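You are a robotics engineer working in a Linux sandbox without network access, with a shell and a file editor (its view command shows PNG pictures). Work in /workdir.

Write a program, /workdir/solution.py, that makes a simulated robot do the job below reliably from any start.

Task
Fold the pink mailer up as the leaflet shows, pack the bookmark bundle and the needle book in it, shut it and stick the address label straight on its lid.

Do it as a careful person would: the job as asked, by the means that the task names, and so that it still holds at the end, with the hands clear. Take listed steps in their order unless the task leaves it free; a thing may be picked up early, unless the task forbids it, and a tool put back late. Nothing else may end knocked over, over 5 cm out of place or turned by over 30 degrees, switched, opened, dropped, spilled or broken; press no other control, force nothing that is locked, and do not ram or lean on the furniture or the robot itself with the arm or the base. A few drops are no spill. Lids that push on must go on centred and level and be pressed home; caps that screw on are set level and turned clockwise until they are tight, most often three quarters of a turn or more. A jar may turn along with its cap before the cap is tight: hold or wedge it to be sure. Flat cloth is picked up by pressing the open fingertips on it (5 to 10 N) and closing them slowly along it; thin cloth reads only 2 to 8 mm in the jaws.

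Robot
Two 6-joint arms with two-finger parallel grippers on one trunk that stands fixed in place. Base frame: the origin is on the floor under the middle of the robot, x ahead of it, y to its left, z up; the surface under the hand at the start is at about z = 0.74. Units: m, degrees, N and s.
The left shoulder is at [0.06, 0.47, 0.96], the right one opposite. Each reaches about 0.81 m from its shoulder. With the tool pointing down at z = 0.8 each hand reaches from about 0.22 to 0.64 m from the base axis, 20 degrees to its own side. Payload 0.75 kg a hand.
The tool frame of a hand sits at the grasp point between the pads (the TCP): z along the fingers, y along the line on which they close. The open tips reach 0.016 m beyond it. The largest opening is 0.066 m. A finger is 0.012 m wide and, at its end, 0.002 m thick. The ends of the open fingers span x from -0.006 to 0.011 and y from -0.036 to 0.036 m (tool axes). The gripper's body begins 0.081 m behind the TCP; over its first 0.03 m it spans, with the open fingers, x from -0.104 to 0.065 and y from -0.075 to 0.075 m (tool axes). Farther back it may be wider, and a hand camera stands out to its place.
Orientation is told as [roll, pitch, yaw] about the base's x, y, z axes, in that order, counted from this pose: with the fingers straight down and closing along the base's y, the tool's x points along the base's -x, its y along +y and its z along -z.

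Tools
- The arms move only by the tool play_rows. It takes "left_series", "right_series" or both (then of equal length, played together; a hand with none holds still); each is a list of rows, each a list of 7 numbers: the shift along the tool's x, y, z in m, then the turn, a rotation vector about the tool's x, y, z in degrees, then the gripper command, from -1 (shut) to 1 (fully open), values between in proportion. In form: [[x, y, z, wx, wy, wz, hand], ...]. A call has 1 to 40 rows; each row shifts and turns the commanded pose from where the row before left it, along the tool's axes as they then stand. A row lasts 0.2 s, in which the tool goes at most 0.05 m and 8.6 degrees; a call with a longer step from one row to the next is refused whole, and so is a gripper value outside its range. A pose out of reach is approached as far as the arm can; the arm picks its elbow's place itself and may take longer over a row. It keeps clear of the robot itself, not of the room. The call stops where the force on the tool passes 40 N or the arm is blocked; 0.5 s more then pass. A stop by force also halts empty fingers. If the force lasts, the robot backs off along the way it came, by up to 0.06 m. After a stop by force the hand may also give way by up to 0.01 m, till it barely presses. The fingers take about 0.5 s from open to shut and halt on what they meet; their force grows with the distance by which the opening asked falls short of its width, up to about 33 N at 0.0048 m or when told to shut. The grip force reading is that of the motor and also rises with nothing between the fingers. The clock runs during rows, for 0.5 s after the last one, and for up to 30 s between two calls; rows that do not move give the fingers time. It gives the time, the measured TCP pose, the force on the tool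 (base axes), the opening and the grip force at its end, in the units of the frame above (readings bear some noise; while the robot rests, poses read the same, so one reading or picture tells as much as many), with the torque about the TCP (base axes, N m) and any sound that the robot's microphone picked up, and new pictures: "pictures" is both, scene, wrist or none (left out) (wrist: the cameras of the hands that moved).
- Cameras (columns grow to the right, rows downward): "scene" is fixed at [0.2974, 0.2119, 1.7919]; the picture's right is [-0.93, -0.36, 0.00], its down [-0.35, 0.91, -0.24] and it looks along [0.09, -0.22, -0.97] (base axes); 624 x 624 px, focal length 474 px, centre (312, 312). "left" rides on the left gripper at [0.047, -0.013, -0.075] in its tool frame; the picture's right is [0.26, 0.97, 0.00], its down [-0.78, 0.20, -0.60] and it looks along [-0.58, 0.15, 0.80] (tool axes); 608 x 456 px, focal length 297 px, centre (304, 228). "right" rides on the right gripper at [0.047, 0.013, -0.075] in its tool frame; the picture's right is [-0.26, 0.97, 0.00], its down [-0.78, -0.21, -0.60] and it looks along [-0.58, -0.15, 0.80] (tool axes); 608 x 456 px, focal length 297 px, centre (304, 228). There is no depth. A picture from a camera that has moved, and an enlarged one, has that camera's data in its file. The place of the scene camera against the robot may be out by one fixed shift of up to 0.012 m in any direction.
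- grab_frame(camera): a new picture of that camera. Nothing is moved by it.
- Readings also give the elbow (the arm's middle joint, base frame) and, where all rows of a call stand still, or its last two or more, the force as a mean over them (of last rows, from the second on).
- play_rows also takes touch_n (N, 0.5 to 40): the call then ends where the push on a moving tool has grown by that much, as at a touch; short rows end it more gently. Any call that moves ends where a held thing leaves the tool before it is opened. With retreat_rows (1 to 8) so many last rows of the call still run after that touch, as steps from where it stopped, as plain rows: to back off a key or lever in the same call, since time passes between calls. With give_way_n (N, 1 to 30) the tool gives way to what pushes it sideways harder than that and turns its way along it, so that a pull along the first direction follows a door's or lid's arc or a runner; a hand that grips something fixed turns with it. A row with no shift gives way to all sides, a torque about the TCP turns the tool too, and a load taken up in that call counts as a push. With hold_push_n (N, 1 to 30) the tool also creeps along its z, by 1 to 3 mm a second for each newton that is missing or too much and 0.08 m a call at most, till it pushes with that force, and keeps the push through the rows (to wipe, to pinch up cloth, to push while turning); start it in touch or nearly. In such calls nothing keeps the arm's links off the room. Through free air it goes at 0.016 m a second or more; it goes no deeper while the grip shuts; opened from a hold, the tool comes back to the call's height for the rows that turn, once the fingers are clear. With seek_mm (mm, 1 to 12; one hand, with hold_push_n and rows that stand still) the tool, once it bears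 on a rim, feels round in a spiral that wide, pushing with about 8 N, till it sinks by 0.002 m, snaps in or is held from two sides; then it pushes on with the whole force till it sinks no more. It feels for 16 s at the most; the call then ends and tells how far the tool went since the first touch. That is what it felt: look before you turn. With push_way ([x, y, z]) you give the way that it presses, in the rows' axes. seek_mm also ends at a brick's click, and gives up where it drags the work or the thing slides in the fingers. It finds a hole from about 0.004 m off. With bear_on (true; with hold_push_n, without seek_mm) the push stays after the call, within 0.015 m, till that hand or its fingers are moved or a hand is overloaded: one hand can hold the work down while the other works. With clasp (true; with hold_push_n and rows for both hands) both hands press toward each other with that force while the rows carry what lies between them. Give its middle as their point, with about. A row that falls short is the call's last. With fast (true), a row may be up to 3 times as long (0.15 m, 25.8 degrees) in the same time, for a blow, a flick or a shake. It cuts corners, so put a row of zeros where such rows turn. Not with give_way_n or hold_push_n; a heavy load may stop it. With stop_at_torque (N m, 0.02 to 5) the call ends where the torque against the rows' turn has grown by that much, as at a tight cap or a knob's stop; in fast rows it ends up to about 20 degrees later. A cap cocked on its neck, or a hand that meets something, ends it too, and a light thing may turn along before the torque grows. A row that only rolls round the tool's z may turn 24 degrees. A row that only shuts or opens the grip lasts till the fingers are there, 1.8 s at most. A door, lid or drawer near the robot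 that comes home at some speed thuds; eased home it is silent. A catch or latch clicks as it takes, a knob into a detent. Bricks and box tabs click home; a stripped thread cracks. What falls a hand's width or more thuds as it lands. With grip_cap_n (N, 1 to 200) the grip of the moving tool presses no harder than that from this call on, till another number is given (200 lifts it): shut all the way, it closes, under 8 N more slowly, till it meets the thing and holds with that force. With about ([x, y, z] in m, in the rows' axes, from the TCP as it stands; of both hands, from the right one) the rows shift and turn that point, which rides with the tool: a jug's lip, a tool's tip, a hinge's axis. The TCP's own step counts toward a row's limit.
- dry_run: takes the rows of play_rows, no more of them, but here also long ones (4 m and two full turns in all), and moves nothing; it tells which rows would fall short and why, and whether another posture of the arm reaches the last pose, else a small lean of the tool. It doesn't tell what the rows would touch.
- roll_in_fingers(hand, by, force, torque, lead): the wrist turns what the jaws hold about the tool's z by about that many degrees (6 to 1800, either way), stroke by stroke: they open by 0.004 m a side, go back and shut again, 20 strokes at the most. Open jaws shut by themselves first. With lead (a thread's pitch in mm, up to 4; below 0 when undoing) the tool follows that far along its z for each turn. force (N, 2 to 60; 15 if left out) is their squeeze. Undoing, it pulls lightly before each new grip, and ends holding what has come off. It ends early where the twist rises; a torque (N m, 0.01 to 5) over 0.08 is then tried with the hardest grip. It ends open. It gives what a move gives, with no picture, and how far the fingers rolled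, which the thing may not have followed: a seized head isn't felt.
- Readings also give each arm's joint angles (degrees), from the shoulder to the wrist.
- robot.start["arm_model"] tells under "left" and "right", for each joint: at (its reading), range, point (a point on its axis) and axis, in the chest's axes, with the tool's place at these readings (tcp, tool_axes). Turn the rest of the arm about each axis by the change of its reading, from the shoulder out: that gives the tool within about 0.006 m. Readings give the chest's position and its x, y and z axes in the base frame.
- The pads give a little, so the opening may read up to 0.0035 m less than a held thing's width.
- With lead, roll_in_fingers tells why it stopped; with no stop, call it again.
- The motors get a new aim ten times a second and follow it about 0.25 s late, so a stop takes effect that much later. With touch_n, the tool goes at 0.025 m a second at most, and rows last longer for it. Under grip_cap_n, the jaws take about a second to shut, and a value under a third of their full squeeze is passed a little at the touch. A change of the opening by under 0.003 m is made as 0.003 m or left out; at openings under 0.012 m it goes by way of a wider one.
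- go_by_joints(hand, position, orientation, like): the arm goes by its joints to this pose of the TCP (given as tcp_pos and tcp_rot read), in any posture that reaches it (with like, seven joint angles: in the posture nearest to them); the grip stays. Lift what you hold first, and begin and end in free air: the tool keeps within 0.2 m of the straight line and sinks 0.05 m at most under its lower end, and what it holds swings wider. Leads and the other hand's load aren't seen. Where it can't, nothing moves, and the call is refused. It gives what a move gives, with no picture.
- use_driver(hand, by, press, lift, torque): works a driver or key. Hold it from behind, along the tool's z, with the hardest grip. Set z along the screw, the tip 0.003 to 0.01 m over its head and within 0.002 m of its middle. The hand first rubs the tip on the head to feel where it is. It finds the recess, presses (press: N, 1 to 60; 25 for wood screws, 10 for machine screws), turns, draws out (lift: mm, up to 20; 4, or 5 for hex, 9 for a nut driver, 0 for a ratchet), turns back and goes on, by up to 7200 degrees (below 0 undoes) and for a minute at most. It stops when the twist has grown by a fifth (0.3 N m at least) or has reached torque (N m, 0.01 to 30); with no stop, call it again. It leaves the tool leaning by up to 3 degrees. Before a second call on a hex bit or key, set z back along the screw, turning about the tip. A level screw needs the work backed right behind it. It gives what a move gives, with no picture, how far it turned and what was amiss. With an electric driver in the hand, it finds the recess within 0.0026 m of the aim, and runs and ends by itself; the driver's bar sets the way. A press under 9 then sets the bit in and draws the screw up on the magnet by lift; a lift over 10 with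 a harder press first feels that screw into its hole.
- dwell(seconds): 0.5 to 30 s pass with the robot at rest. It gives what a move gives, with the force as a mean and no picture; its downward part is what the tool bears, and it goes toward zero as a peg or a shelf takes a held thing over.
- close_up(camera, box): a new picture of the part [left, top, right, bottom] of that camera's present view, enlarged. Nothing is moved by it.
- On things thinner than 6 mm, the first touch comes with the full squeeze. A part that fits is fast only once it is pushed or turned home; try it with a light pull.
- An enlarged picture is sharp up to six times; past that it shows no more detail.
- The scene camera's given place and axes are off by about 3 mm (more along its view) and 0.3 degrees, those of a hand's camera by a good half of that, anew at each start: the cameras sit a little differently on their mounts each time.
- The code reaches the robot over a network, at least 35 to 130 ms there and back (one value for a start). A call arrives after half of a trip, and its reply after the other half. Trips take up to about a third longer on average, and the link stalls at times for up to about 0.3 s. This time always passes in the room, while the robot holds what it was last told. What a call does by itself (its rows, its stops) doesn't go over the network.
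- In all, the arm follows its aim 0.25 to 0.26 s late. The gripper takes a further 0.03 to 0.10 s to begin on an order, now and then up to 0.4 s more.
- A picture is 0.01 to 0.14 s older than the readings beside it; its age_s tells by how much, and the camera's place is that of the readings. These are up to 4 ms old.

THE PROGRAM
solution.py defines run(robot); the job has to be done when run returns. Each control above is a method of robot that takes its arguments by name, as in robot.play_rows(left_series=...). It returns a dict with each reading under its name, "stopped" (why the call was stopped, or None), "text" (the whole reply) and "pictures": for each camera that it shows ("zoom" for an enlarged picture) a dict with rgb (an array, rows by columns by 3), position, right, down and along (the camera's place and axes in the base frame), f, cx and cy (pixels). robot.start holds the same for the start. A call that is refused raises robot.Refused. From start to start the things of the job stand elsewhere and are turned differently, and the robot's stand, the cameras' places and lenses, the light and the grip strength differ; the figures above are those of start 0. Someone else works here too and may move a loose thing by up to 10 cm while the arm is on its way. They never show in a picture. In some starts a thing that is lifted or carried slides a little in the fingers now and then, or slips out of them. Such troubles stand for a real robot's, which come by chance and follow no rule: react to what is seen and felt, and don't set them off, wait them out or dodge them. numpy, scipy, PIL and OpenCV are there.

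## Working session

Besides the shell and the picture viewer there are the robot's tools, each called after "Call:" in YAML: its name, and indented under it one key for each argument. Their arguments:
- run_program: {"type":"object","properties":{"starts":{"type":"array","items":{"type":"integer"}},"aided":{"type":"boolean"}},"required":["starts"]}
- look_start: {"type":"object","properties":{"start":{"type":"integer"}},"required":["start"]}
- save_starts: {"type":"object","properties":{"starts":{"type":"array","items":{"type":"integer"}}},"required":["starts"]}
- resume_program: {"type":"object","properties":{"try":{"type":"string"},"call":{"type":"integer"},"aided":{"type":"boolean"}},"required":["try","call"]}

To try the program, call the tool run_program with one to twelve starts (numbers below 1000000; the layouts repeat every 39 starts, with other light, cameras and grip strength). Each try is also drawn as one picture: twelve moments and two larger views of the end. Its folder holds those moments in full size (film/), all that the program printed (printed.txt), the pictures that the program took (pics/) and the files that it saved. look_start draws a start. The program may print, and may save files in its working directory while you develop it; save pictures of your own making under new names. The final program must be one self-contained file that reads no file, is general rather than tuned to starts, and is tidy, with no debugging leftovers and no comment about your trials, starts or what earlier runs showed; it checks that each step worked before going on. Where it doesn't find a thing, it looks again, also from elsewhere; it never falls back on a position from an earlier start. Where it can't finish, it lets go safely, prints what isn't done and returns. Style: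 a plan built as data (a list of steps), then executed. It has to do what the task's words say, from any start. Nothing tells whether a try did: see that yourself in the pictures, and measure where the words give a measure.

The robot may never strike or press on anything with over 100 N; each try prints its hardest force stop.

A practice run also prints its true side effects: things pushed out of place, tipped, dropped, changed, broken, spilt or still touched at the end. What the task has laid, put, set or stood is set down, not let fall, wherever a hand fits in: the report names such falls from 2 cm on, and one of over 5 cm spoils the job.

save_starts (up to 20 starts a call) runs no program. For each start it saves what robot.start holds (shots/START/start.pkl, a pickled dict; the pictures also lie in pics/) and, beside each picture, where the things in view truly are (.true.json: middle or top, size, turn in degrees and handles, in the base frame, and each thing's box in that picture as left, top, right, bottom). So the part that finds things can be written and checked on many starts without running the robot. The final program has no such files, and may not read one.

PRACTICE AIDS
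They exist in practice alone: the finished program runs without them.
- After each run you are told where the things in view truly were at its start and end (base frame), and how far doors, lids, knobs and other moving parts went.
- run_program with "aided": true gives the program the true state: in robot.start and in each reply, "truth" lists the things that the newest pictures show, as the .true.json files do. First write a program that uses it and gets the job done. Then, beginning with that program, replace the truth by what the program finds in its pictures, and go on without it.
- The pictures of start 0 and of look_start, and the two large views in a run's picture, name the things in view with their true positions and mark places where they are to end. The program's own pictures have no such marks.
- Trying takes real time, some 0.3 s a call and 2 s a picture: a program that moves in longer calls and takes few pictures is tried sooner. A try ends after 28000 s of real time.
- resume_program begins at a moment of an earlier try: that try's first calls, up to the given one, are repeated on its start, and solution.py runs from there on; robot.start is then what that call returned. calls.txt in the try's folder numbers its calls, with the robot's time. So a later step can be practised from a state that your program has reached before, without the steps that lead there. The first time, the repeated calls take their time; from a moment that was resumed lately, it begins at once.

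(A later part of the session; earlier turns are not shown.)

```bash
cd /workdir; cat src/h_pack.py src/i_plan.py; cat dev/truth.py dev/hook.py build.py
```

```text
## Packing and shutting
Load=namedtuple('Load','name grip origin')  # grip: the pose of the fingertips in the thing's frame
def item_grip(tilt): return shift(0,0,-4)@Ry(tilt)@hand((0,0,0),-EZ,EY,EX)
def way_in(M,name,grip,turn):
    """The way of a hand that brings a thing over the left wall and down into the mailer."""
    floor=ITEMS[name].floor; spots=[(-165,-43,91),(-40,-38,87),(0,-14,83),(0,-3,floor+38),(0,2,floor+13)]
    return [M@shift(*spot)@Rx(6)@Rz(turn)@grip for spot in spots]
def set_out(rig):
    """Leaves the mailer where it can be packed, shut and labelled, with both hands off it."""
    M=np.eye(4); work=[('left',way_in(M,'needle book',item_grip(0),180)[1:]),('left',shut_poses(M,rig.folds)[::3])]
    make_room(rig,[*work,('right',lay_way(M,corner_grip(0,1)))],'right')
    for h in HANDS: park(rig,h)
def is_set_out(rig):
    look(rig,'lid'); return not any(arm.holds for arm in rig.arm.values())
def pack(rig,name):
    """Takes a thing by its long sides and sets it down in the mailer."""
    h='left'; arm=rig.arm[h]; size=ITEMS[name].size; opening=min(66,size[1]+16); park(rig,h); look(rig,'lid'); item=find_item(rig,name)
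    card=cKDTree(at(rig.mailer,card_points(rig.folds)))
    def rate(option):
        grip=item_grip(option[0]); T=item@Rz(option[1])@grip
        return min(ease(rig,h,[up(T,95),T],card,'tray')[0],ease(rig,h,way_in(rig.mailer,name,grip,option[2]))[0])
    _,(tilt,turn,turn_in)=first_good([(tilt,turn,turn_in) for tilt in(0,12,-12,24,-24) for turn in(0,180) for turn_in in(180,0)],rate)
    grip=item_grip(tilt); item=item@Rz(turn); travel(rig,h,up(item@grip,60),ease(rig,h,[up(item@grip,95),item@grip])[1],opening,[up(item@grip,35)]); rig.settle(h)
    item=check_item(rig,name,item); T=item@grip; rig.move(h,up(T,20),free=True); rig.move(h,T,speed=30)
    if arm.lag()[2]<-5: raise Trouble(f'a finger came down on something beside the {name}')
    pinch(rig,h,size[1]-1,name,slack=3.5,wait=1,grip_cap_n=25); arm.carries=Load(name,grip,item)
    rig.move(h,up(T,95),speed=80); check_grip(rig,h); look(rig,'lid'); way=way_in(rig.mailer,name,grip,turn_in)
    rig.move(h,Swing(arm.solve(way[0],bend=ease(rig,h,way)[1])),free=True); check_grip(rig,h); look(rig)
    way=way_in(rig.mailer,name,grip_now(rig,h),turn_in); rig.move(h,*way[1:3],speed=80,free=True); check_grip(rig,h); rig.move(h,*way[3:],speed=40)
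    if arm.lag()[2]<-8: raise Trouble(f'the {name} does not go down into the mailer')
    arm.carries=None; unpinch(rig,h,size[1]+5,*[moved(way[4],rig.mailer,*d) for d in((0,-4,20),(0,-22,80-ITEMS[name].floor))],speed=40)
def check_grip(rig,h):
    arm=rig.arm[h]
    if abs(arm.opening-arm.held_width)>4:
        name=arm.carries.name; arm.carries=None; unpinch(rig,h,66); raise Trouble(f'the {name} slipped out of the fingers')
def put_back(rig,h):
    """Sets a carried thing down where it was taken."""
    arm=rig.arm[h]; load=arm.carries; T=load.origin@load.grip; here=arm.goal()
    rig.move(h,up(here,max(0,TABLE+95-here[2,3]))); travel(rig,h,up(T,95),then=[up(T,30)]); rig.move(h,up(T,2),speed=30)
    arm.carries=None; unpinch(rig,h,66,up(T,70))
def on_lid(lid,tuck,name,d):
    """The point on the outside of the lid or its tuck flap that lies d beyond the crease between them."""
    return at(folded(name,{'back':90,'lid':lid,'tuck':tuck}),(2,209.9+d,0))
def lid_touch(M,point,slope,offset):
    R=Rx(slope)[:3,:3]; return posed(M,-1,point+5.8*sind(25)*R[:,2],R@lean(25,0),R@EY,-EX,offset)
def straddle(M,lid,tuck,slope=None,width=58):
    """One fingertip lies on the tuck flap; the other one on the lid, unless a slope of the hand is given."""
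    point=on_lid(lid,tuck,'tuck',38); span=on_lid(lid,tuck,'lid',-34)-point
    if slope is None: slope,width=atan2d(span[2],span[1]),np.linalg.norm(span)
    return To(lid_touch(M,point,slope,-width/2),width,(0,0,-np.interp(lid,[0,50,70],[5,8,12])))
SHUT_KEYS=[(-15,88,0),(0,90,-6),(12,90,-12),(25,91),(35,95),(45,102),(52,109),(57,113),(63,113),(69,112)]
PUSH_HOME=[(74,50,30,14),(80,56,18,17),(86,58,8,19),(91,58,3,18)]  # the lid's angle, the opening, the slope, the push
def shut_keys(folds):
    """The keys that are still to go from where the lid and its tuck flap stand."""
    lid,tuck=folds['lid'],folds['tuck']; slope=[np.interp(lid,[-15,12],[0,-12])]*int(lid<18)
    return [(lid,tuck,*slope),(lid+3,tuck+12,*slope)]+[key for key in SHUT_KEYS if key[0]>lid+6]
def shut_poses(M,folds):
    poses=[straddle(M,*key).pose for key in shut_keys(folds)]; return [moved(poses[0],M,0,12,22),*poses]
def shut(rig):
    """Draws the lid down by its tuck flap, steers the flap behind the front wall and pushes the lid home."""
    h='left'; arm=rig.arm[h]
    park(rig,'right'); look(rig,'lid','tuck'); approach(rig,h,shut_poses(rig.mailer,rig.folds),58,'lid','tuck')
    rig.move(h,*shut_poses(rig.mailer,rig.folds)[:2],free=True)
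    for key in shut_keys(rig.folds)[1:]:
        rig.folds.update(lid=key[0],tuck=key[1]); rig.move(h,straddle(rig.mailer,*key),speed=30,turn=20); dev('lid',key[:2],angles=('lid','tuck'),force=h,when=key[0] in(0,35,57,69))
    for lid,width,slope,push in PUSH_HOME:
        rig.folds.update(lid=lid,tuck=180-lid); T=lid_touch(rig.mailer,on_lid(lid,0,'lid',-31),slope,width/2)
        rig.move(h,To(T,width,-push*(rig.mailer@Rx(lid/2-45))[:3,2]),speed=25,wait=1); dev('home',lid,angles=('lid','tuck'),force=h)
        if arm.lag()[2]<-10: break
    rig.move(h,Push(0),up(arm.goal(),70))
def is_shut(rig):
    look(rig,'lid','tuck',slack=2); return rig.folds['lid']>86
## The label
LABEL_SPOT=shift(20,2,60)  # where the leaflet shows it
HINGE=-11.5  # the line about which the label's free edge bends up
def corner_grip(swing,flip):
    """The pads lie on the faces of the label's right front corner."""
    R=Rz(swing)[:3,:3]; return hand((30,-22,0),R@EY,EZ,flip*R@EX)
def tilted(pitch,y=HINGE): return shift(0,y,0)@Rx(-pitch)@shift(0,-y,0)
def peel_way(label,grip,pitch):
    """The lower pad, sloping by pitch, rises under the free edge and bends it up against the upper pad."""
    def under(bend,width,z=0): return To(label@shift(0,23.5*(cosd(pitch)-cosd(bend)),23.5*(sind(bend)-sind(pitch))+z)@tilted(pitch)@shift(0,0,width/2)@grip,width)
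    start=under(0,50,-7)
    return [To(back(start.pose,30),50),start]+[under(share*pitch,width) for share,width in((0,50),(.25,40),(.5,28),(.75,16),(1,6),(1,0))]
def lay_way(M,grip,pitch=40):
    """The label comes down on its far edge, and then lies down flat up to the corner that is held."""
    return [M@LABEL_SPOT@shift(0,0,z)@tilted(pitch,y)@grip for z,y in((45,35),(20,35),(0,35),(0,HINGE))]
def peel_label(rig):
    h='right'; arm=rig.arm[h]
    for x in HANDS: park(rig,x)
    look(rig); label=find_label(rig)
    def poses(grip,pitch): way=peel_way(label,grip,pitch); return [way[0].pose,way[1].pose,way[-1].pose,up(way[-1].pose,85)]
    def rate(option):
        grip=corner_grip(*option[:2]); return min(ease(rig,h,poses(grip,option[2]),touch='feeder')[0],ease(rig,h,lay_way(rig.mailer,grip))[0])
    rating,(swing,flip,pitch)=first_good([(swing,flip,pitch) for pitch in(50,55,45,60,40,65,35) for swing in(0,-20,20,40) for flip in(1,-1)],rate)
    dev('label plan',round(rating),swing,flip,pitch)
    grip=corner_grip(swing,flip); start=poses(grip,pitch)[0]; travel(rig,h,up(start,15),ease(rig,h,poses(grip,pitch),touch='feeder')[1],50,[start]); rig.settle(h)
    label=check_label(rig,label); way=peel_way(label,grip,pitch); rig.move(h,*way[:2],speed=30,free=True); rig.move(h,*way[2:],Grip(0,4),speed=20)
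    dev('label pinch',round(arm.opening,1)); arm.carries=Load('label',grip,label); rig.move(h,up(way[-1].pose,20),speed=30); rig.move(h,up(way[-1].pose,85))
def lay_label(rig):
    """Lays the label on the lid. Its glue clings to the lower finger, so the other hand pins it while that one slides out."""
    h='right'; arm=rig.arm[h]; look(rig); way=lay_way(rig.mailer,arm.carries.grip)
    travel(rig,h,way[0],ease(rig,h,way)[1],then=way[1:2]); rig.settle(h); look(rig)
    way=lay_way(rig.mailer,label_grip_now(rig)); rig.move(h,way[1],free=True); rig.move(h,*way[2:],speed=20,wait=2)
    spot=rig.mailer@LABEL_SPOT; busy=cKDTree(arm_points(h,arm.q+arm.offset,12))
    pins=[stand(spot,-1,(8,7,0),tilt,azimuth,roll) for roll in(90,-90,0) for tilt in(35,44,28,50) for azimuth in(15,35,0)]
    rating,P=first_good(pins,lambda T:ease(rig,'left',[up(T,40),T],busy,width=0)[0]); dev('pin',round(rating))
    travel(rig,'left',up(P,40),ease(rig,'left',[up(P,40),P])[1],0,[up(P,10)]); rig.move('left',P,Push(15),speed=20); rig.arm['left'].holds='label'
    T=way[-1]@shift(0,6*np.sign(way[-1][2,1]),0); rig.move(h,To(T,12),Grip(12,2),speed=20); arm.carries=None
    for d in(6,12,20,35): rig.move(h,moved(T,spot,0,-d,0),speed=20,wait=2)
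    rig.move(h,up(arm.goal(),40)); park(rig,h); let_go(rig,'left')
def rub_label(rig):
    """Presses the label down all over, from its middle outward."""
    h='left'; points=[(0,0),(-30,0),(-30,23),(0,23),(30,23),(30,0),(30,-23),(0,-23),(-30,-23)]
    def dabs(tilt,azimuth): return [stand(rig.mailer@LABEL_SPOT,-1,(x,y,0),tilt,azimuth,90) for x,y in points]
    _,leaning=first_good([(tilt,azimuth) for tilt in(20,28,10) for azimuth in(5,-30,35)],lambda leaning:ease(rig,h,dabs(*leaning))[0])
    approach(rig,h,[up(T,25) for T in dabs(*leaning)],0)
    for T in dabs(*leaning): rig.move(h,up(T,12),T,Push(9),Grip(0,2),Push(0),up(T,12),speed=50)
    rig.move(h,up(rig.arm[h].goal(),50))
def stand_clear(rig):
    for h in HANDS: park(rig,h)
def is_clear(rig): return all(np.linalg.norm(arm.tip()[:3,3]-rig.mailer[:3,3])>200 for arm in rig.arm.values())
## The job
Step=namedtuple('Step','name do check arguments',defaults=((),))
def side_steps(h):
    return [Step(f'fold the {h} front ear in',fold_ear,ear_is_in,(h,'front')),Step(f'fold the {h} back ear in',fold_ear,ear_is_in,(h,'back')),
            Step(f'raise the {h} side',raise_side,side_is_raised,(h,)),Step(f'roll the {h} side in and lock it',roll_side,side_is_locked,(h,))]
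PLAN=[Step('find the things',survey,is_surveyed),Step('raise the back wall',raise_back,lambda rig:wall_is_raised(rig,'back')),Step('stand the back wall up',stand_back,lambda rig:wall_stands(rig,'back')),
 Step('raise the front wall',raise_front,lambda rig:wall_is_raised(rig,'front')),Step('stand the front wall up',stand_front,lambda rig:wall_stands(rig,'front')),
 *side_steps('left'),*side_steps('right'),Step('bend the tuck flap',fold_tuck,tuck_is_bent),
 Step('fold the right wing in',fold_wing,wing_is_in,('right',)),Step('fold the left wing in',fold_wing,wing_is_in,('left',)),Step('set the mailer out for packing',set_out,is_set_out),
 Step('pack the bookmark bundle',pack,is_packed,('bookmark bundle',)),Step('pack the needle book',pack,is_packed,('needle book',)),Step('shut the lid',shut,is_shut),
 Step('peel the label off its feeder',peel_label,label_is_held),Step('lay the label on the lid',lay_label,label_is_on),Step('rub the label down',rub_label,label_is_on),Step('take the hands away',stand_clear,is_clear)]
TRIES=4
def attempt(rig,action,*arguments):
    """What the action returns; if it runs into trouble, the hands draw back and that is None."""
    try: return action(rig,*arguments)
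    except Trouble as trouble:
        print(f'Trouble: {trouble}.'); dev('TROUBLE',trouble); withdraw(rig)
def carry_out(rig,step):
    """Repeats a step till its check finds it done."""
    for _ in range(TRIES):
        attempt(rig,step.do,*step.arguments)
        if attempt(rig,step.check,*step.arguments): return True
        dev('NOT DONE',step.name)
    return False
def run(robot):
    rig=Rig(robot)
    for number,step in enumerate(PLAN):
        if not carry_out(rig,step):
            withdraw(rig); attempt(rig,stand_clear); print('Not done: '+'; '.join(later.name for later in PLAN[number:-1])+'.')
            return
        print(f'Done: {step.name}.')
# ---------------------------------------------------------------- dev: truth in place of vision
HALF=[(0,-99.3),(5.5,-100.8),(9.5,-104.8),(11,-110.3),(88,-110.3),(88,-108.2),(109.5,-106.7),(134.6,-92.3),(134.6,-58.8),(130.5,-54.5),(130.5,-53),(150.3,-53),(150.3,-48.7),(213.3,-45.6),(213.3,-10),(216.2,-8),(216.2,8),(213.3,10),(213.3,45.6),(150.3,48.7),(150.3,53),(130.5,53),(130.5,54.5),(134.6,58.8),(134.6,92.3),(109.5,106.7),(88,108.2),(88,110.8),(86.5,113.7),(94.7,117),(102.7,122.2),(112.7,131.6),(120.6,141.6),(129.1,155),(129.1,185.5),(80,203),(80,210),(74.8,210),(74.8,241),(73,248.8),(68.2,255.8),(61.2,260.3),(53,262)]
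OUT_=np.array(mirrored(HALF)[:-1]); SLOT_=np.array([(82,-10.7),(82,10.7),(86.3,10.7),(86.3,-10.7)])
def edge_points_(rgb):
    im=cv2.GaussianBlur(rgb.astype('f4'),(0,0),1.0); F=im[...,0]-im[...,1]; S=im.sum(2)+30; H=F/S
    gx=cv2.Sobel(F,cv2.CV_32F,1,0)/8; gy=cv2.Sobel(F,cv2.CV_32F,0,1)/8; g=np.hypot(gx,gy)
    v,u=np.nonzero(g>6); n=-np.c_[gx[v,u],gy[v,u]]/g[v,u][:,None]; p=np.c_[u,v].astype(float)
    get=lambda I,q: map_coordinates(I,[q[:,1],q[:,0]],order=1,mode='nearest')
    a,b,c=get(g,p-n),g[v,u],get(g,p+n); k=(b>=a)&(b>c)
    p=p+n*(0.5*(a-c)/np.minimum(a-2*b+c,-1e-6))[:,None]
    k&=(get(H,p-3*n)>0.04)&(get(H,p+3.5*n)<-0.04)&(get(S,p-3*n)>250)
    return p[k],n[k]
def fit_flat_(c,T0,M):
    p,n=edge_points_(c['rgb'])
    P,D=map(np.vstack,zip(*[outline(x,1) for x in (OUT_,SLOT_,(SLOT_*[-1,1])[::-1])]))
    P=at(M,np.c_[P,0*P[:,0]+2.6]); D=np.c_[D,0*D[:,0]]@M[:3,:3].T
    x=np.zeros(6); mk=lambda x:T0@twist(x)
    for s in [25,25,20,15,10,8,6,4,3,2,1.5,1,1,.7,.7,.7]:
        T=mk(x); u=project(c,T,P); t=project(c,T,P+.1*D)-u; t/=np.linalg.norm(t,axis=1)[:,None]+1e-12; N=np.c_[-t[:,1],t[:,0]]
        W=3*s+4
        d,j=cKDTree(np.c_[u,N*W]).query(np.c_[p,n*W])
        res=lambda x:((project(c,mk(x),P[j])-p)*N[j]).sum(1)
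        r=res(x); w=1/(1+(r/s)**2)**2*(d<4*s+3)
        J=np.stack([(res(x+1e-3*e)-r)/1e-3 for e in np.eye(6)],1)
        pr=np.diag(1/np.array([10]*3+[4]*3)**2)*(5*s)**2
        x=x-np.linalg.solve(J.T@(w[:,None]*J)+pr,J.T@(w*r)+pr@x)
    return mk(x),w.mean(),np.linalg.inv(J.T@(w[:,None]*J)+1e-6*np.eye(6))
def pictures_(rig,points,cams=('scene','left','right')):
    o={}
    if FAKE: return o
    for cam in cams:
        if cam=='scene' and points is not None:
            u=project(rig.scene,rig.scene_pose,points); box=np.clip(np.r_[u.min(0)-25,u.max(0)+25],0,624).astype(int).tolist()
            o[cam]=rig.call('close_up',camera=cam,box=box)['pictures']['zoom']
        else: o[cam]=rig.call('grab_frame',camera=cam)['pictures'][cam]
    return o
def survey(rig):
    M=rig.mailer=true_mailer(rig.truth); stand_clear(rig); record(rig,'start',pictures_(rig,None)); views=[]
    for (X,Y,Z,tilt,yaw,pit) in [(130,20,120,10,0,0),(110,-30,110,35,10,25),(120,60,130,25,70,10),(140,0,100,20,-35,20)]:
        rig.play({h:rig.arm[h].plan([Swing(rig.arm[h].solve(pose(at(on_table(np.clip(M[0,3],320,380),M[1,3],-90),(-sg*X,Y,Z)),(Rx(-sg*tilt)@Ry(pit)@Rz(-sg*yaw))[:3,:3]@DOWN),bend=1))],60,25) for h,sg in zip(HANDS,(1,-1))},wait=3,free=True)
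        pics=pictures_(rig,None,HANDS); record(rig,'cal',pics)
        for h,c in pics.items():
            T,w,cov=fit_flat_(c,camera_pose(c),M)
            if w>.4: views.append((h,rig.arm[h].q.copy(),inv(fk(h,rig.arm[h].q))@camera_pose(c),T,cov))
            else: dev('bad view',h,w)
    def err(x,v):
        h,q,C,T,cov=v; y=x[:12] if h=='left' else x[12:24]
        D=inv(fk(h,q+y[:6])@C@twist(y[6:]))@M@shift(x[24],x[25],0)@Rz(x[26])@inv(M)@T
        return np.r_[D[:3,3],rotvec(D[:3,:3])]
    if not FAKE:
        W=[np.linalg.cholesky(np.linalg.inv(v[4]+np.diag([.5]*3+[.09]*3)**2)).T for v in views]
        sig=np.r_[np.tile([.4,.4,.5,1,1,4,1.5,1.5,1.5,.17,.17,.17],2),.5,.5,.35]
        x=least_squares(lambda x:np.r_[np.concatenate([w@err(x,v) for w,v in zip(W,views)]),x/sig],np.zeros(27),x_scale=sig).x
        for h,y in zip(HANDS,(x[:12],x[12:24])): rig.arm[h].offset=y[:6]; rig.arm[h].mount=twist(y[6:]); dev(h,y.round(1))
        rig.mailer=M@shift(x[24],x[25],0)@Rz(x[26])
    stand_clear(rig); record(rig,'things',pictures_(rig,at(rig.mailer,card_points({})))); t=rig.truth
    L=true_pose(t['address label']); L[2,3]=TABLE; rig.things['feeder']=(L@shift(0,36,38),np.array([60,71,38]))
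    if 'white order tray' in t: T=true_pose(t['white order tray'])
    else: a,b=[true_pose(t[n])[:3,3] for n in ITEMS]; T=shift(*(a+b)/2)@Rz(atan2d(*(a-b)[1::-1])+90)
    T[2,3]=TABLE; rig.things['tray']=(T@shift(0,0,10),np.array([85,115,11]))
    rig.far_end=max(575,at(rig.mailer,card_points({}))[:,0].max()+10)
def is_surveyed(rig): return True
def look(rig,*names,slack=1):
    if FAKE: return
    pics=pictures_(rig,at(rig.mailer,card_points(rig.folds))); record(rig,'look',pics,names=names,slack=slack); t=rig.fresh; f=true_folds(t)
    M=true_mailer(t) if 'pink mailer' in t else rig.mailer; d,a=apart(M,rig.mailer)
    dev('look',diff(rig.mailer,M),*[f'{ab(n)}={f.get(n,999):.0f}/{rig.folds[n]:.0f}' for n in NAMES if n in names or abs(f.get(n,rig.folds[n])-rig.folds[n])>8])
    rig.mailer=M; rig.folds.update({n:f[n] for n in names if n in f})
    if d>15*slack or a>8*slack: raise Trouble('the mailer has moved')
def true_thing(rig,name,near,kind):
    record(rig,kind,pictures_(rig,near),name=name); x=rig.truth[name]; return true_pose(x)
def around(T,r): return at(T,np.array([[-r,-r,0],[-r,r,0],[r,-r,0],[r,r,0]]))
def find_item(rig,name): return true_thing(rig,name,around(rig.things['tray'][0],130),'item')
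def check_item(rig,name,item):
    T=true_thing(rig,name,around(item,90),'hover'); return min((T,T@Rz(180)),key=lambda T:apart(T,item)[1])
def grip_now(rig,h):
    a=rig.arm[h]
    if not FAKE: T=true_thing(rig,a.carries.name,around(a.tip(),90),'carry'); D=inv(T)@a.tip()@inv(a.carries.grip); dev('in hand',D[:3,3].round(1),round(yaw_of(D)))
    return a.carries.grip
def is_packed(rig,name):
    if FAKE: return True
    T=inv(rig.mailer)@true_thing(rig,name,around(rig.mailer,130),'packed'); dev('packed',T[:3,3].round(),round(yaw_of(T))); return abs(T[0,3])<50 and abs(T[1,3])<40 and T[2,3]<40
def find_label(rig): return up(true_thing(rig,'address label',around(rig.things['feeder'][0],110),'label'),.3)
def check_label(rig,label): return up(true_thing(rig,'address label',around(label,70),'labelhover'),.3)
def label_is_held(rig):
    if FAKE: return True
    T=true_thing(rig,'address label',around(rig.arm['right'].tip(),120),'labelheld'); ok=T[2,3]>840
    if not ok: rig.arm['right'].carries=None
    return ok
def label_grip_now(rig):
    a=rig.arm['right']
    if not FAKE: T=true_thing(rig,'address label',around(a.tip(),120),'labelcarry'); dev('label in hand',at(inv(a.tip()@inv(a.carries.grip)),T[:3,3]).round(1))
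    return a.carries.grip
def label_is_on(rig):
    if FAKE: return True
    look(rig); T=inv(rig.mailer@LABEL_SPOT)@true_thing(rig,'address label',around(rig.mailer,130),'labelon'); x=rig.truth['address label']; dev('label on',T[:3,3].round(),round(yaw_of(T)),x.get('tilt'),x.get('foot_top_z'))
    return np.linalg.norm(T[:3,3])<15
# ---------------------------------------------------------------- dev: logging, truth, recording, resume
import pickle,time,os
FAKE=False; RIG=None; LOG=None
NAMES={'front':'front wall','back':'back wall','lid':'lid','tuck':'tuck flap'}
for s_,n_ in(('R','right'),('L','left')):
    for a_,b_ in(('front ear','front ear'),('back ear','back ear'),('outer','outer wall'),('top','wall top'),('inner','inner wall'),('wing','lid wing')): NAMES[s_+' '+a_]=n_+' '+b_
_init,_call=Rig.__init__,Rig.call
def _init2(s,robot):
    global RIG; RIG=s; s.n=0; s.t=0; s.truth={}; s.fresh={}; s.step=''; _init(s,robot); s.truth={x['name']:x for x in robot.start.get('truth',[])}
def _call2(s,name,**k):
    s.n+=1; r=_call(s,name,**k); s.t=r.get('time_s',s.t)
    if name in('play_rows','dwell','go_by_joints'): s.fresh={}; s.last=r
    if r.get('pictures'): t={x['name']:x for x in r.get('truth',[])}; s.truth.update(t); s.fresh.update(t)
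    if r.get('stopped'): dev('stop:',r['stopped'][:90])
    for l in r.get('text','').split('\n'):
        if 'heard' in l: dev(l[:80])
        elif l and name in('play_rows','go_by_joints','dwell') and not l.startswith(('left_','right_','chest','time_s','stopped')) and 'joints allow' not in l: dev('NOTE',len(k.get('left_series',k.get('right_series',[]))),l[:200])
    return r
Rig.__init__,Rig.call=_init2,_call2
def ab(n): return ''.join(w[0] for w in n.split()).upper() if ' ' in n else n
def get_truth(rig,names):
    for cam in('scene','left','right'):
        if AIDED and not FAKE and not all(n in rig.fresh for n in names): rig.call('grab_frame',camera=cam)
    return rig.fresh if not FAKE else rig.truth
def true_folds(t): return {n:t['pink mailer '+v]['now'] for n,v in NAMES.items() if 'pink mailer '+v in t}
def true_pose(x): return shift(*np.array(x['centre'])*1000)@Rz(x['yaw'])
def true_mailer(t): x=t['pink mailer']; return on_table(x['centre'][0]*1000,x['centre'][1]*1000,x['yaw'])
def diff(A,B): D=inv(A)@B; return '(%.1f,%.1f,%.1f)'%(D[0,3],D[1,3],yaw_of(D))
def dev(*a,when=True,angles=None,force=None):
    global LOG
    if not when: return
    rig=RIG; line=' '.join(map(str,a))
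    if angles and AIDED and VERBOSE and not FAKE:
        names=[angles] if isinstance(angles,str) else angles; f=true_folds(get_truth(rig,['pink mailer '+NAMES[n] for n in names]))
        line+=' '+' '.join(f'{ab(n)}={f[n]:.0f}' for n in names if n in f)
    if force and not FAKE:
        R=rig.mailer[:3,:3].T; line+=' lag%s F%s'%((R@rig.arm[force].lag()).round().astype(int),(R@rig.last[force+'_contact_force']).round().astype(int))
    if FAKE: return rig.robot.note(line)
    LOG=LOG or open('log.txt','w'); LOG.write(f'{rig.n} {rig.t:.0f} {line}\n'); LOG.flush()
def state_of(rig): return dict(rig={n:v for n,v in rig.__dict__.items() if n not in('robot','arm')},arm={h:dict(a.__dict__) for h,a in rig.arm.items()})
def plain(x):
    if isinstance(x,Load): return ('Load',*x)
    return {k:plain(v) for k,v in x.items()} if isinstance(x,dict) else x
def restore(robot,d):
    global RIG
    rig=RIG=Rig.__new__(Rig); rig.__dict__.update(d['rig']); rig.robot=robot; rig.arm={}
    for h in HANDS:
        a=rig.arm[h]=Arm.__new__(Arm); a.__dict__.update(d['arm'][h])
        if a.carries: a.carries=Load(*a.carries[1:])
    return rig
def packed(c): return dict(c,rgb=cv2.imencode('.png',c['rgb'])[1])
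def record(rig,kind,pictures,**k):
    if FAKE: return
    d=state_of(rig); d['rig']=dict(d['rig'],scene=dict(rig.scene,rgb=None),last=None)
    pickle.dump(plain(dict(d,kind=kind,pictures={n:packed(c) for n,c in pictures.items()},**k)),open(f'rec_{rig.n:04d}_{kind}.pkl','wb'))
def run(robot):
    global AIDED
    AIDED='truth' in robot.start; first=0
    if RESUME: rig=restore(robot,pickle.load(open('/workdir/runs/%s/step%02d.pkl'%RESUME,'rb'))); first=RESUME[1]
    else: rig=Rig(robot)
    t0=time.time()
    for number,step in list(enumerate(PLAN))[first:STOP]:
        rig.step=step.name; dev('==',number,step.name)
        if not FAKE: pickle.dump(plain(state_of(rig)),open('step%02d.pkl'%number,'wb'))
        if not carry_out(rig,step): print('FAILED',number,step.name); break
    else:
        if not FAKE: pickle.dump(plain(state_of(rig)),open('step%02d.pkl'%(number+1),'wb'))
    dev('== end')
    if not FAKE: print('calls',rig.n,'sim',round(rig.t),'real',round(time.time()-t0))
"""python3 build.py [truth] [quiet] [resume=RUN:STEP] [stop=N] [tries=N] [extra=file] -> dev version of solution.py"""
import sys,glob,pickle,os
o=dict(a.split('=') if '=' in a else (a,1) for a in sys.argv[1:])
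s=''.join(open(f).read() for f in sorted(glob.glob('/workdir/src/[a-h]_*.py')))
if 'truth' in o: s+=open('/workdir/dev/truth.py').read()
if 'extra' in o: s+=open(o['extra']).read()
s+=open('/workdir/src/i_plan.py').read()+open('/workdir/dev/hook.py').read()
if 'truth' not in o and os.path.exists('/workdir/dev/spy.py'): s+=open('/workdir/dev/spy.py').read()
if 'after' in o: s+=open(o['after']).read()
R=None
if 'resume' in o:
    run,step=o['resume'].split(':'); run=os.path.basename(glob.glob(f"/workdir/runs/{int(run.split(chr(46))[0]):03d}_start"+(run.split(chr(46))[1] if chr(46) in run else "*"))[0]); R=(run,int(step))
    print('resume',run,'call',pickle.load(open('/workdir/runs/%s/step%02d.pkl'%R,'rb'))['rig']['n'])
s+=f"RESUME={R}; STOP={o.get('stop',99)}; VERBOSE={'quiet' not in o}; TRIES={o.get('tries','TRIES')}; AIDED=False\n"
compile(s,'solution.py','exec'); open(o.get('out','/workdir/solution.py'),'w').write(s)
```

```bash
cd /workdir; ls runs | tail -22 | tr '\n' ' '; echo; cat runs/078_start3/log.txt | cut -c1-260 | tail -30; cat runs/078_start3/printed.txt | cut -c1-400 | tail; cat tmp/x2.py; cat tmp/rec.py tmp/rp.py tmp/sub.py; cat fk.sh
```

```text
066_start24 067_start24 068_start24 069_start24 070_start24 071_start24 072_start10 072_start24 072_start3 073_start10 073_start24 073_start3 074_start17 075_start10 075_start17 075_start2 075_start24 075_start3 075_start33 076_start3 077_start3 078_start3 
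28 27 place 20 [340. -40.] -90
28 27 spot left 16 ((170, 0, 3), 15, 0, 0)
33 33 look (0.0,0.0,0.0)
34 35 hold left lag[1 0 1] F[-1 -2 10]
34 35 spot right 16 ((170, 0, 3), 15, 45, 0)
39 40 look (0.0,0.0,0.0)
40 42 hold right lag[1 0 1] F[ 2 -2 14]
41 45 dragged left lag[ 5 -4  1] F[ 2  8 10]
41 45 dragged right lag[5 3 0] F[  2 -11  19]
46 48 look (-3.0,7.0,-3.0)
47 51 spot left 16 ((10, -5, 3), 35, -55, 0)
52 58 look (0.0,0.0,0.0) RW=0/0
53 60 F [8.5, 7.8, 11.8] [ 40.1  45.9  86.8 -27.3  34.5  68.7] [ 40.3  44.3  85.5 -28.   33.6  68.7]
53 60 lag [-0.8 -1.4 -0. ]
54 63 F [3.6, 2.1, 11.8] [ 40.7  46.3  85.9 -27.1  35.   68.7] [ 40.5  44.6  84.9 -27.7  34.5  69.4]
54 63 pinch R wing 57.5
55 65 F [-8.7, -8.0, 17.3] [ 47.4  58.9  60.8 -34.7  68.4  63.3] [ 47.2  57.   60.1 -35.6  68.6  64.2]
56 65 pried 54.8 RW=30
57 67 NOTE 9 right hand out of reach, approached as far as the arm can: row 1 (row 1: the arm can't take that pose from this posture; short by 0.0 m and 3.0 degrees)
58 68 up 1.0 [ 517.5 -147.2  759. ] [-1.6, -2.8, 2.5] [ 47.   56.9  60.  -36.   69.1  64.4]
59 69 up 0.9 [ 517.3 -147.   757.8] [6.1, 7.6, 12.9] [ 47.2  55.8  62.6 -37.4  66.6  67.5]
60 70 up 1.0 [ 517.2 -147.2  758. ] [9.5, 7.9, 7.6] [ 47.2  55.7  62.8 -37.5  66.5  67.4]
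61 71 up 0.9 [ 516.4 -147.8  758.2] [12.4, 11.1, 1.9] [ 47.2  55.6  63.1 -37.4  66.5  67.5]
62 72 up 1.0 [ 513.4 -148.9  758.6] [12.6, 11.3, -2.3] [ 47.3  55.5  63.1 -36.8  67.2  66.8]
63 73 up 1.0 [ 510.4 -150.1  758.8] [12.3, 13.4, -4.5] [ 47.3  55.3  63.2 -36.3  67.8  66. ]
64 74 up 0.9 [ 507.6 -150.2  760.1] [12.3, 13.0, -8.1] [ 47.4  55.   63.4 -35.8  68.3  65. ]
64 74 TROUBLE enough
68 77 look (-0.7,-5.0,0.0) back=-0/0 lid=0/0
68 77 NOT DONE raise the back wall
68 77 == end
Trouble: enough.
FAILED 1 raise the back wall
calls 68 sim 77 real 35
_c3=Rig.call
def _call3(s,name,**k):
    r=_c3(s,name,**k); a=s.arm['right']
    if s.n in(53,54,55): dev('F',r['right_contact_force'],a.q_told.round(1),a.q.round(1))
    if s.n==57:
        for i in range(7):
            R=fk('right',a.q)[:3,:3]; d=R.T@[0,0,.006*(i>0)]; t=s.t
            r=_c3(s,'play_rows',right_series=[[*d,0,0,0,1.],[0,0,0,0,0,0,1.]]); dev('up',round(s.t-t,1),a.tip()[:3,3].round(1),r['right_contact_force'],a.q.round(1))
        raise Trouble('enough')
    return r
Rig.call=_call3
import pickle,glob,cv2,numpy as np,sys
def load(f):
    d=pickle.load(open(f,'rb'))
    for c in d['pictures'].values(): c['rgb']=cv2.imdecode(c['rgb'],1)
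    return d
def sheet(files,out,h=300,cols=2):
    rows=[]
    for f in files:
        d=load(f); ims=[]
        for n,c in d['pictures'].items():
            im=c['rgb'][...,::-1]; k=h/max(im.shape[0],im.shape[1]*.75); im=cv2.resize(im,None,fx=k,fy=k,interpolation=cv2.INTER_AREA); t=np.zeros((h,h*4//3,3),'u1'); t[:im.shape[0],:im.shape[1]]=im[:h,:h*4//3]; ims.append(t)
        while len(ims)<3: ims.append(ims[0]*0)
        r=np.hstack(ims); cv2.putText(r,f.split('rec_')[1][:-4],(4,16),0,.55,(0,255,255),2); rows.append(r)
    while len(rows)%cols: rows.append(rows[0]*0)
    cv2.imwrite(out,np.vstack([np.hstack(rows[i:i+cols]) for i in range(0,len(rows),cols)]))
if __name__=='__main__':
    run=sys.argv[1]; fs=sum([sorted(glob.glob(f'/workdir/runs/{run}/rec_{int(n):04d}_*')) for n in sys.argv[4:]],[]); sheet(fs,'/workdir/tmp/sheet.png',int(sys.argv[2]),int(sys.argv[3]))
import sys,glob,pickle,numpy as np; sys.path.insert(0,'/workdir/tmp'); from rec import load
np.set_printoptions(suppress=True,linewidth=150,precision=1)
G={}; exec(open('/workdir/solution.py').read(),G); globals().update({k:v for k,v in G.items() if k[0]!='_'})
def rig_at(run,n):
    d=load(glob.glob(f'/workdir/runs/{run}/rec_{n:04d}*')[0]); rig=restore(None,d); return rig,d
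def sub(p,a,b):
    p=p if p[0]=='/' else '/workdir/'+p; s=open(p).read(); assert s.count(a)==1,(p,s.count(a),a); open(p,'w').write(s.replace(a,b))
def cut(p,a,b,new):
    """replace from the start of a up to (not including) b"""
    p='/workdir/'+p; s=open(p).read(); assert s.count(a)==1,(p,s.count(a),a); i=s.index(a); j=s.index(b,i+1) if b else len(s); open(p,'w').write(s[:i]+new+s[j:])
cd /workdir; python3 build.py truth tries=1 out=tmp/fake_solution.py $B && OMP_NUM_THREADS=1 OPENBLAS_NUM_THREADS=1 python3 dev/fake2.py "$@"
```

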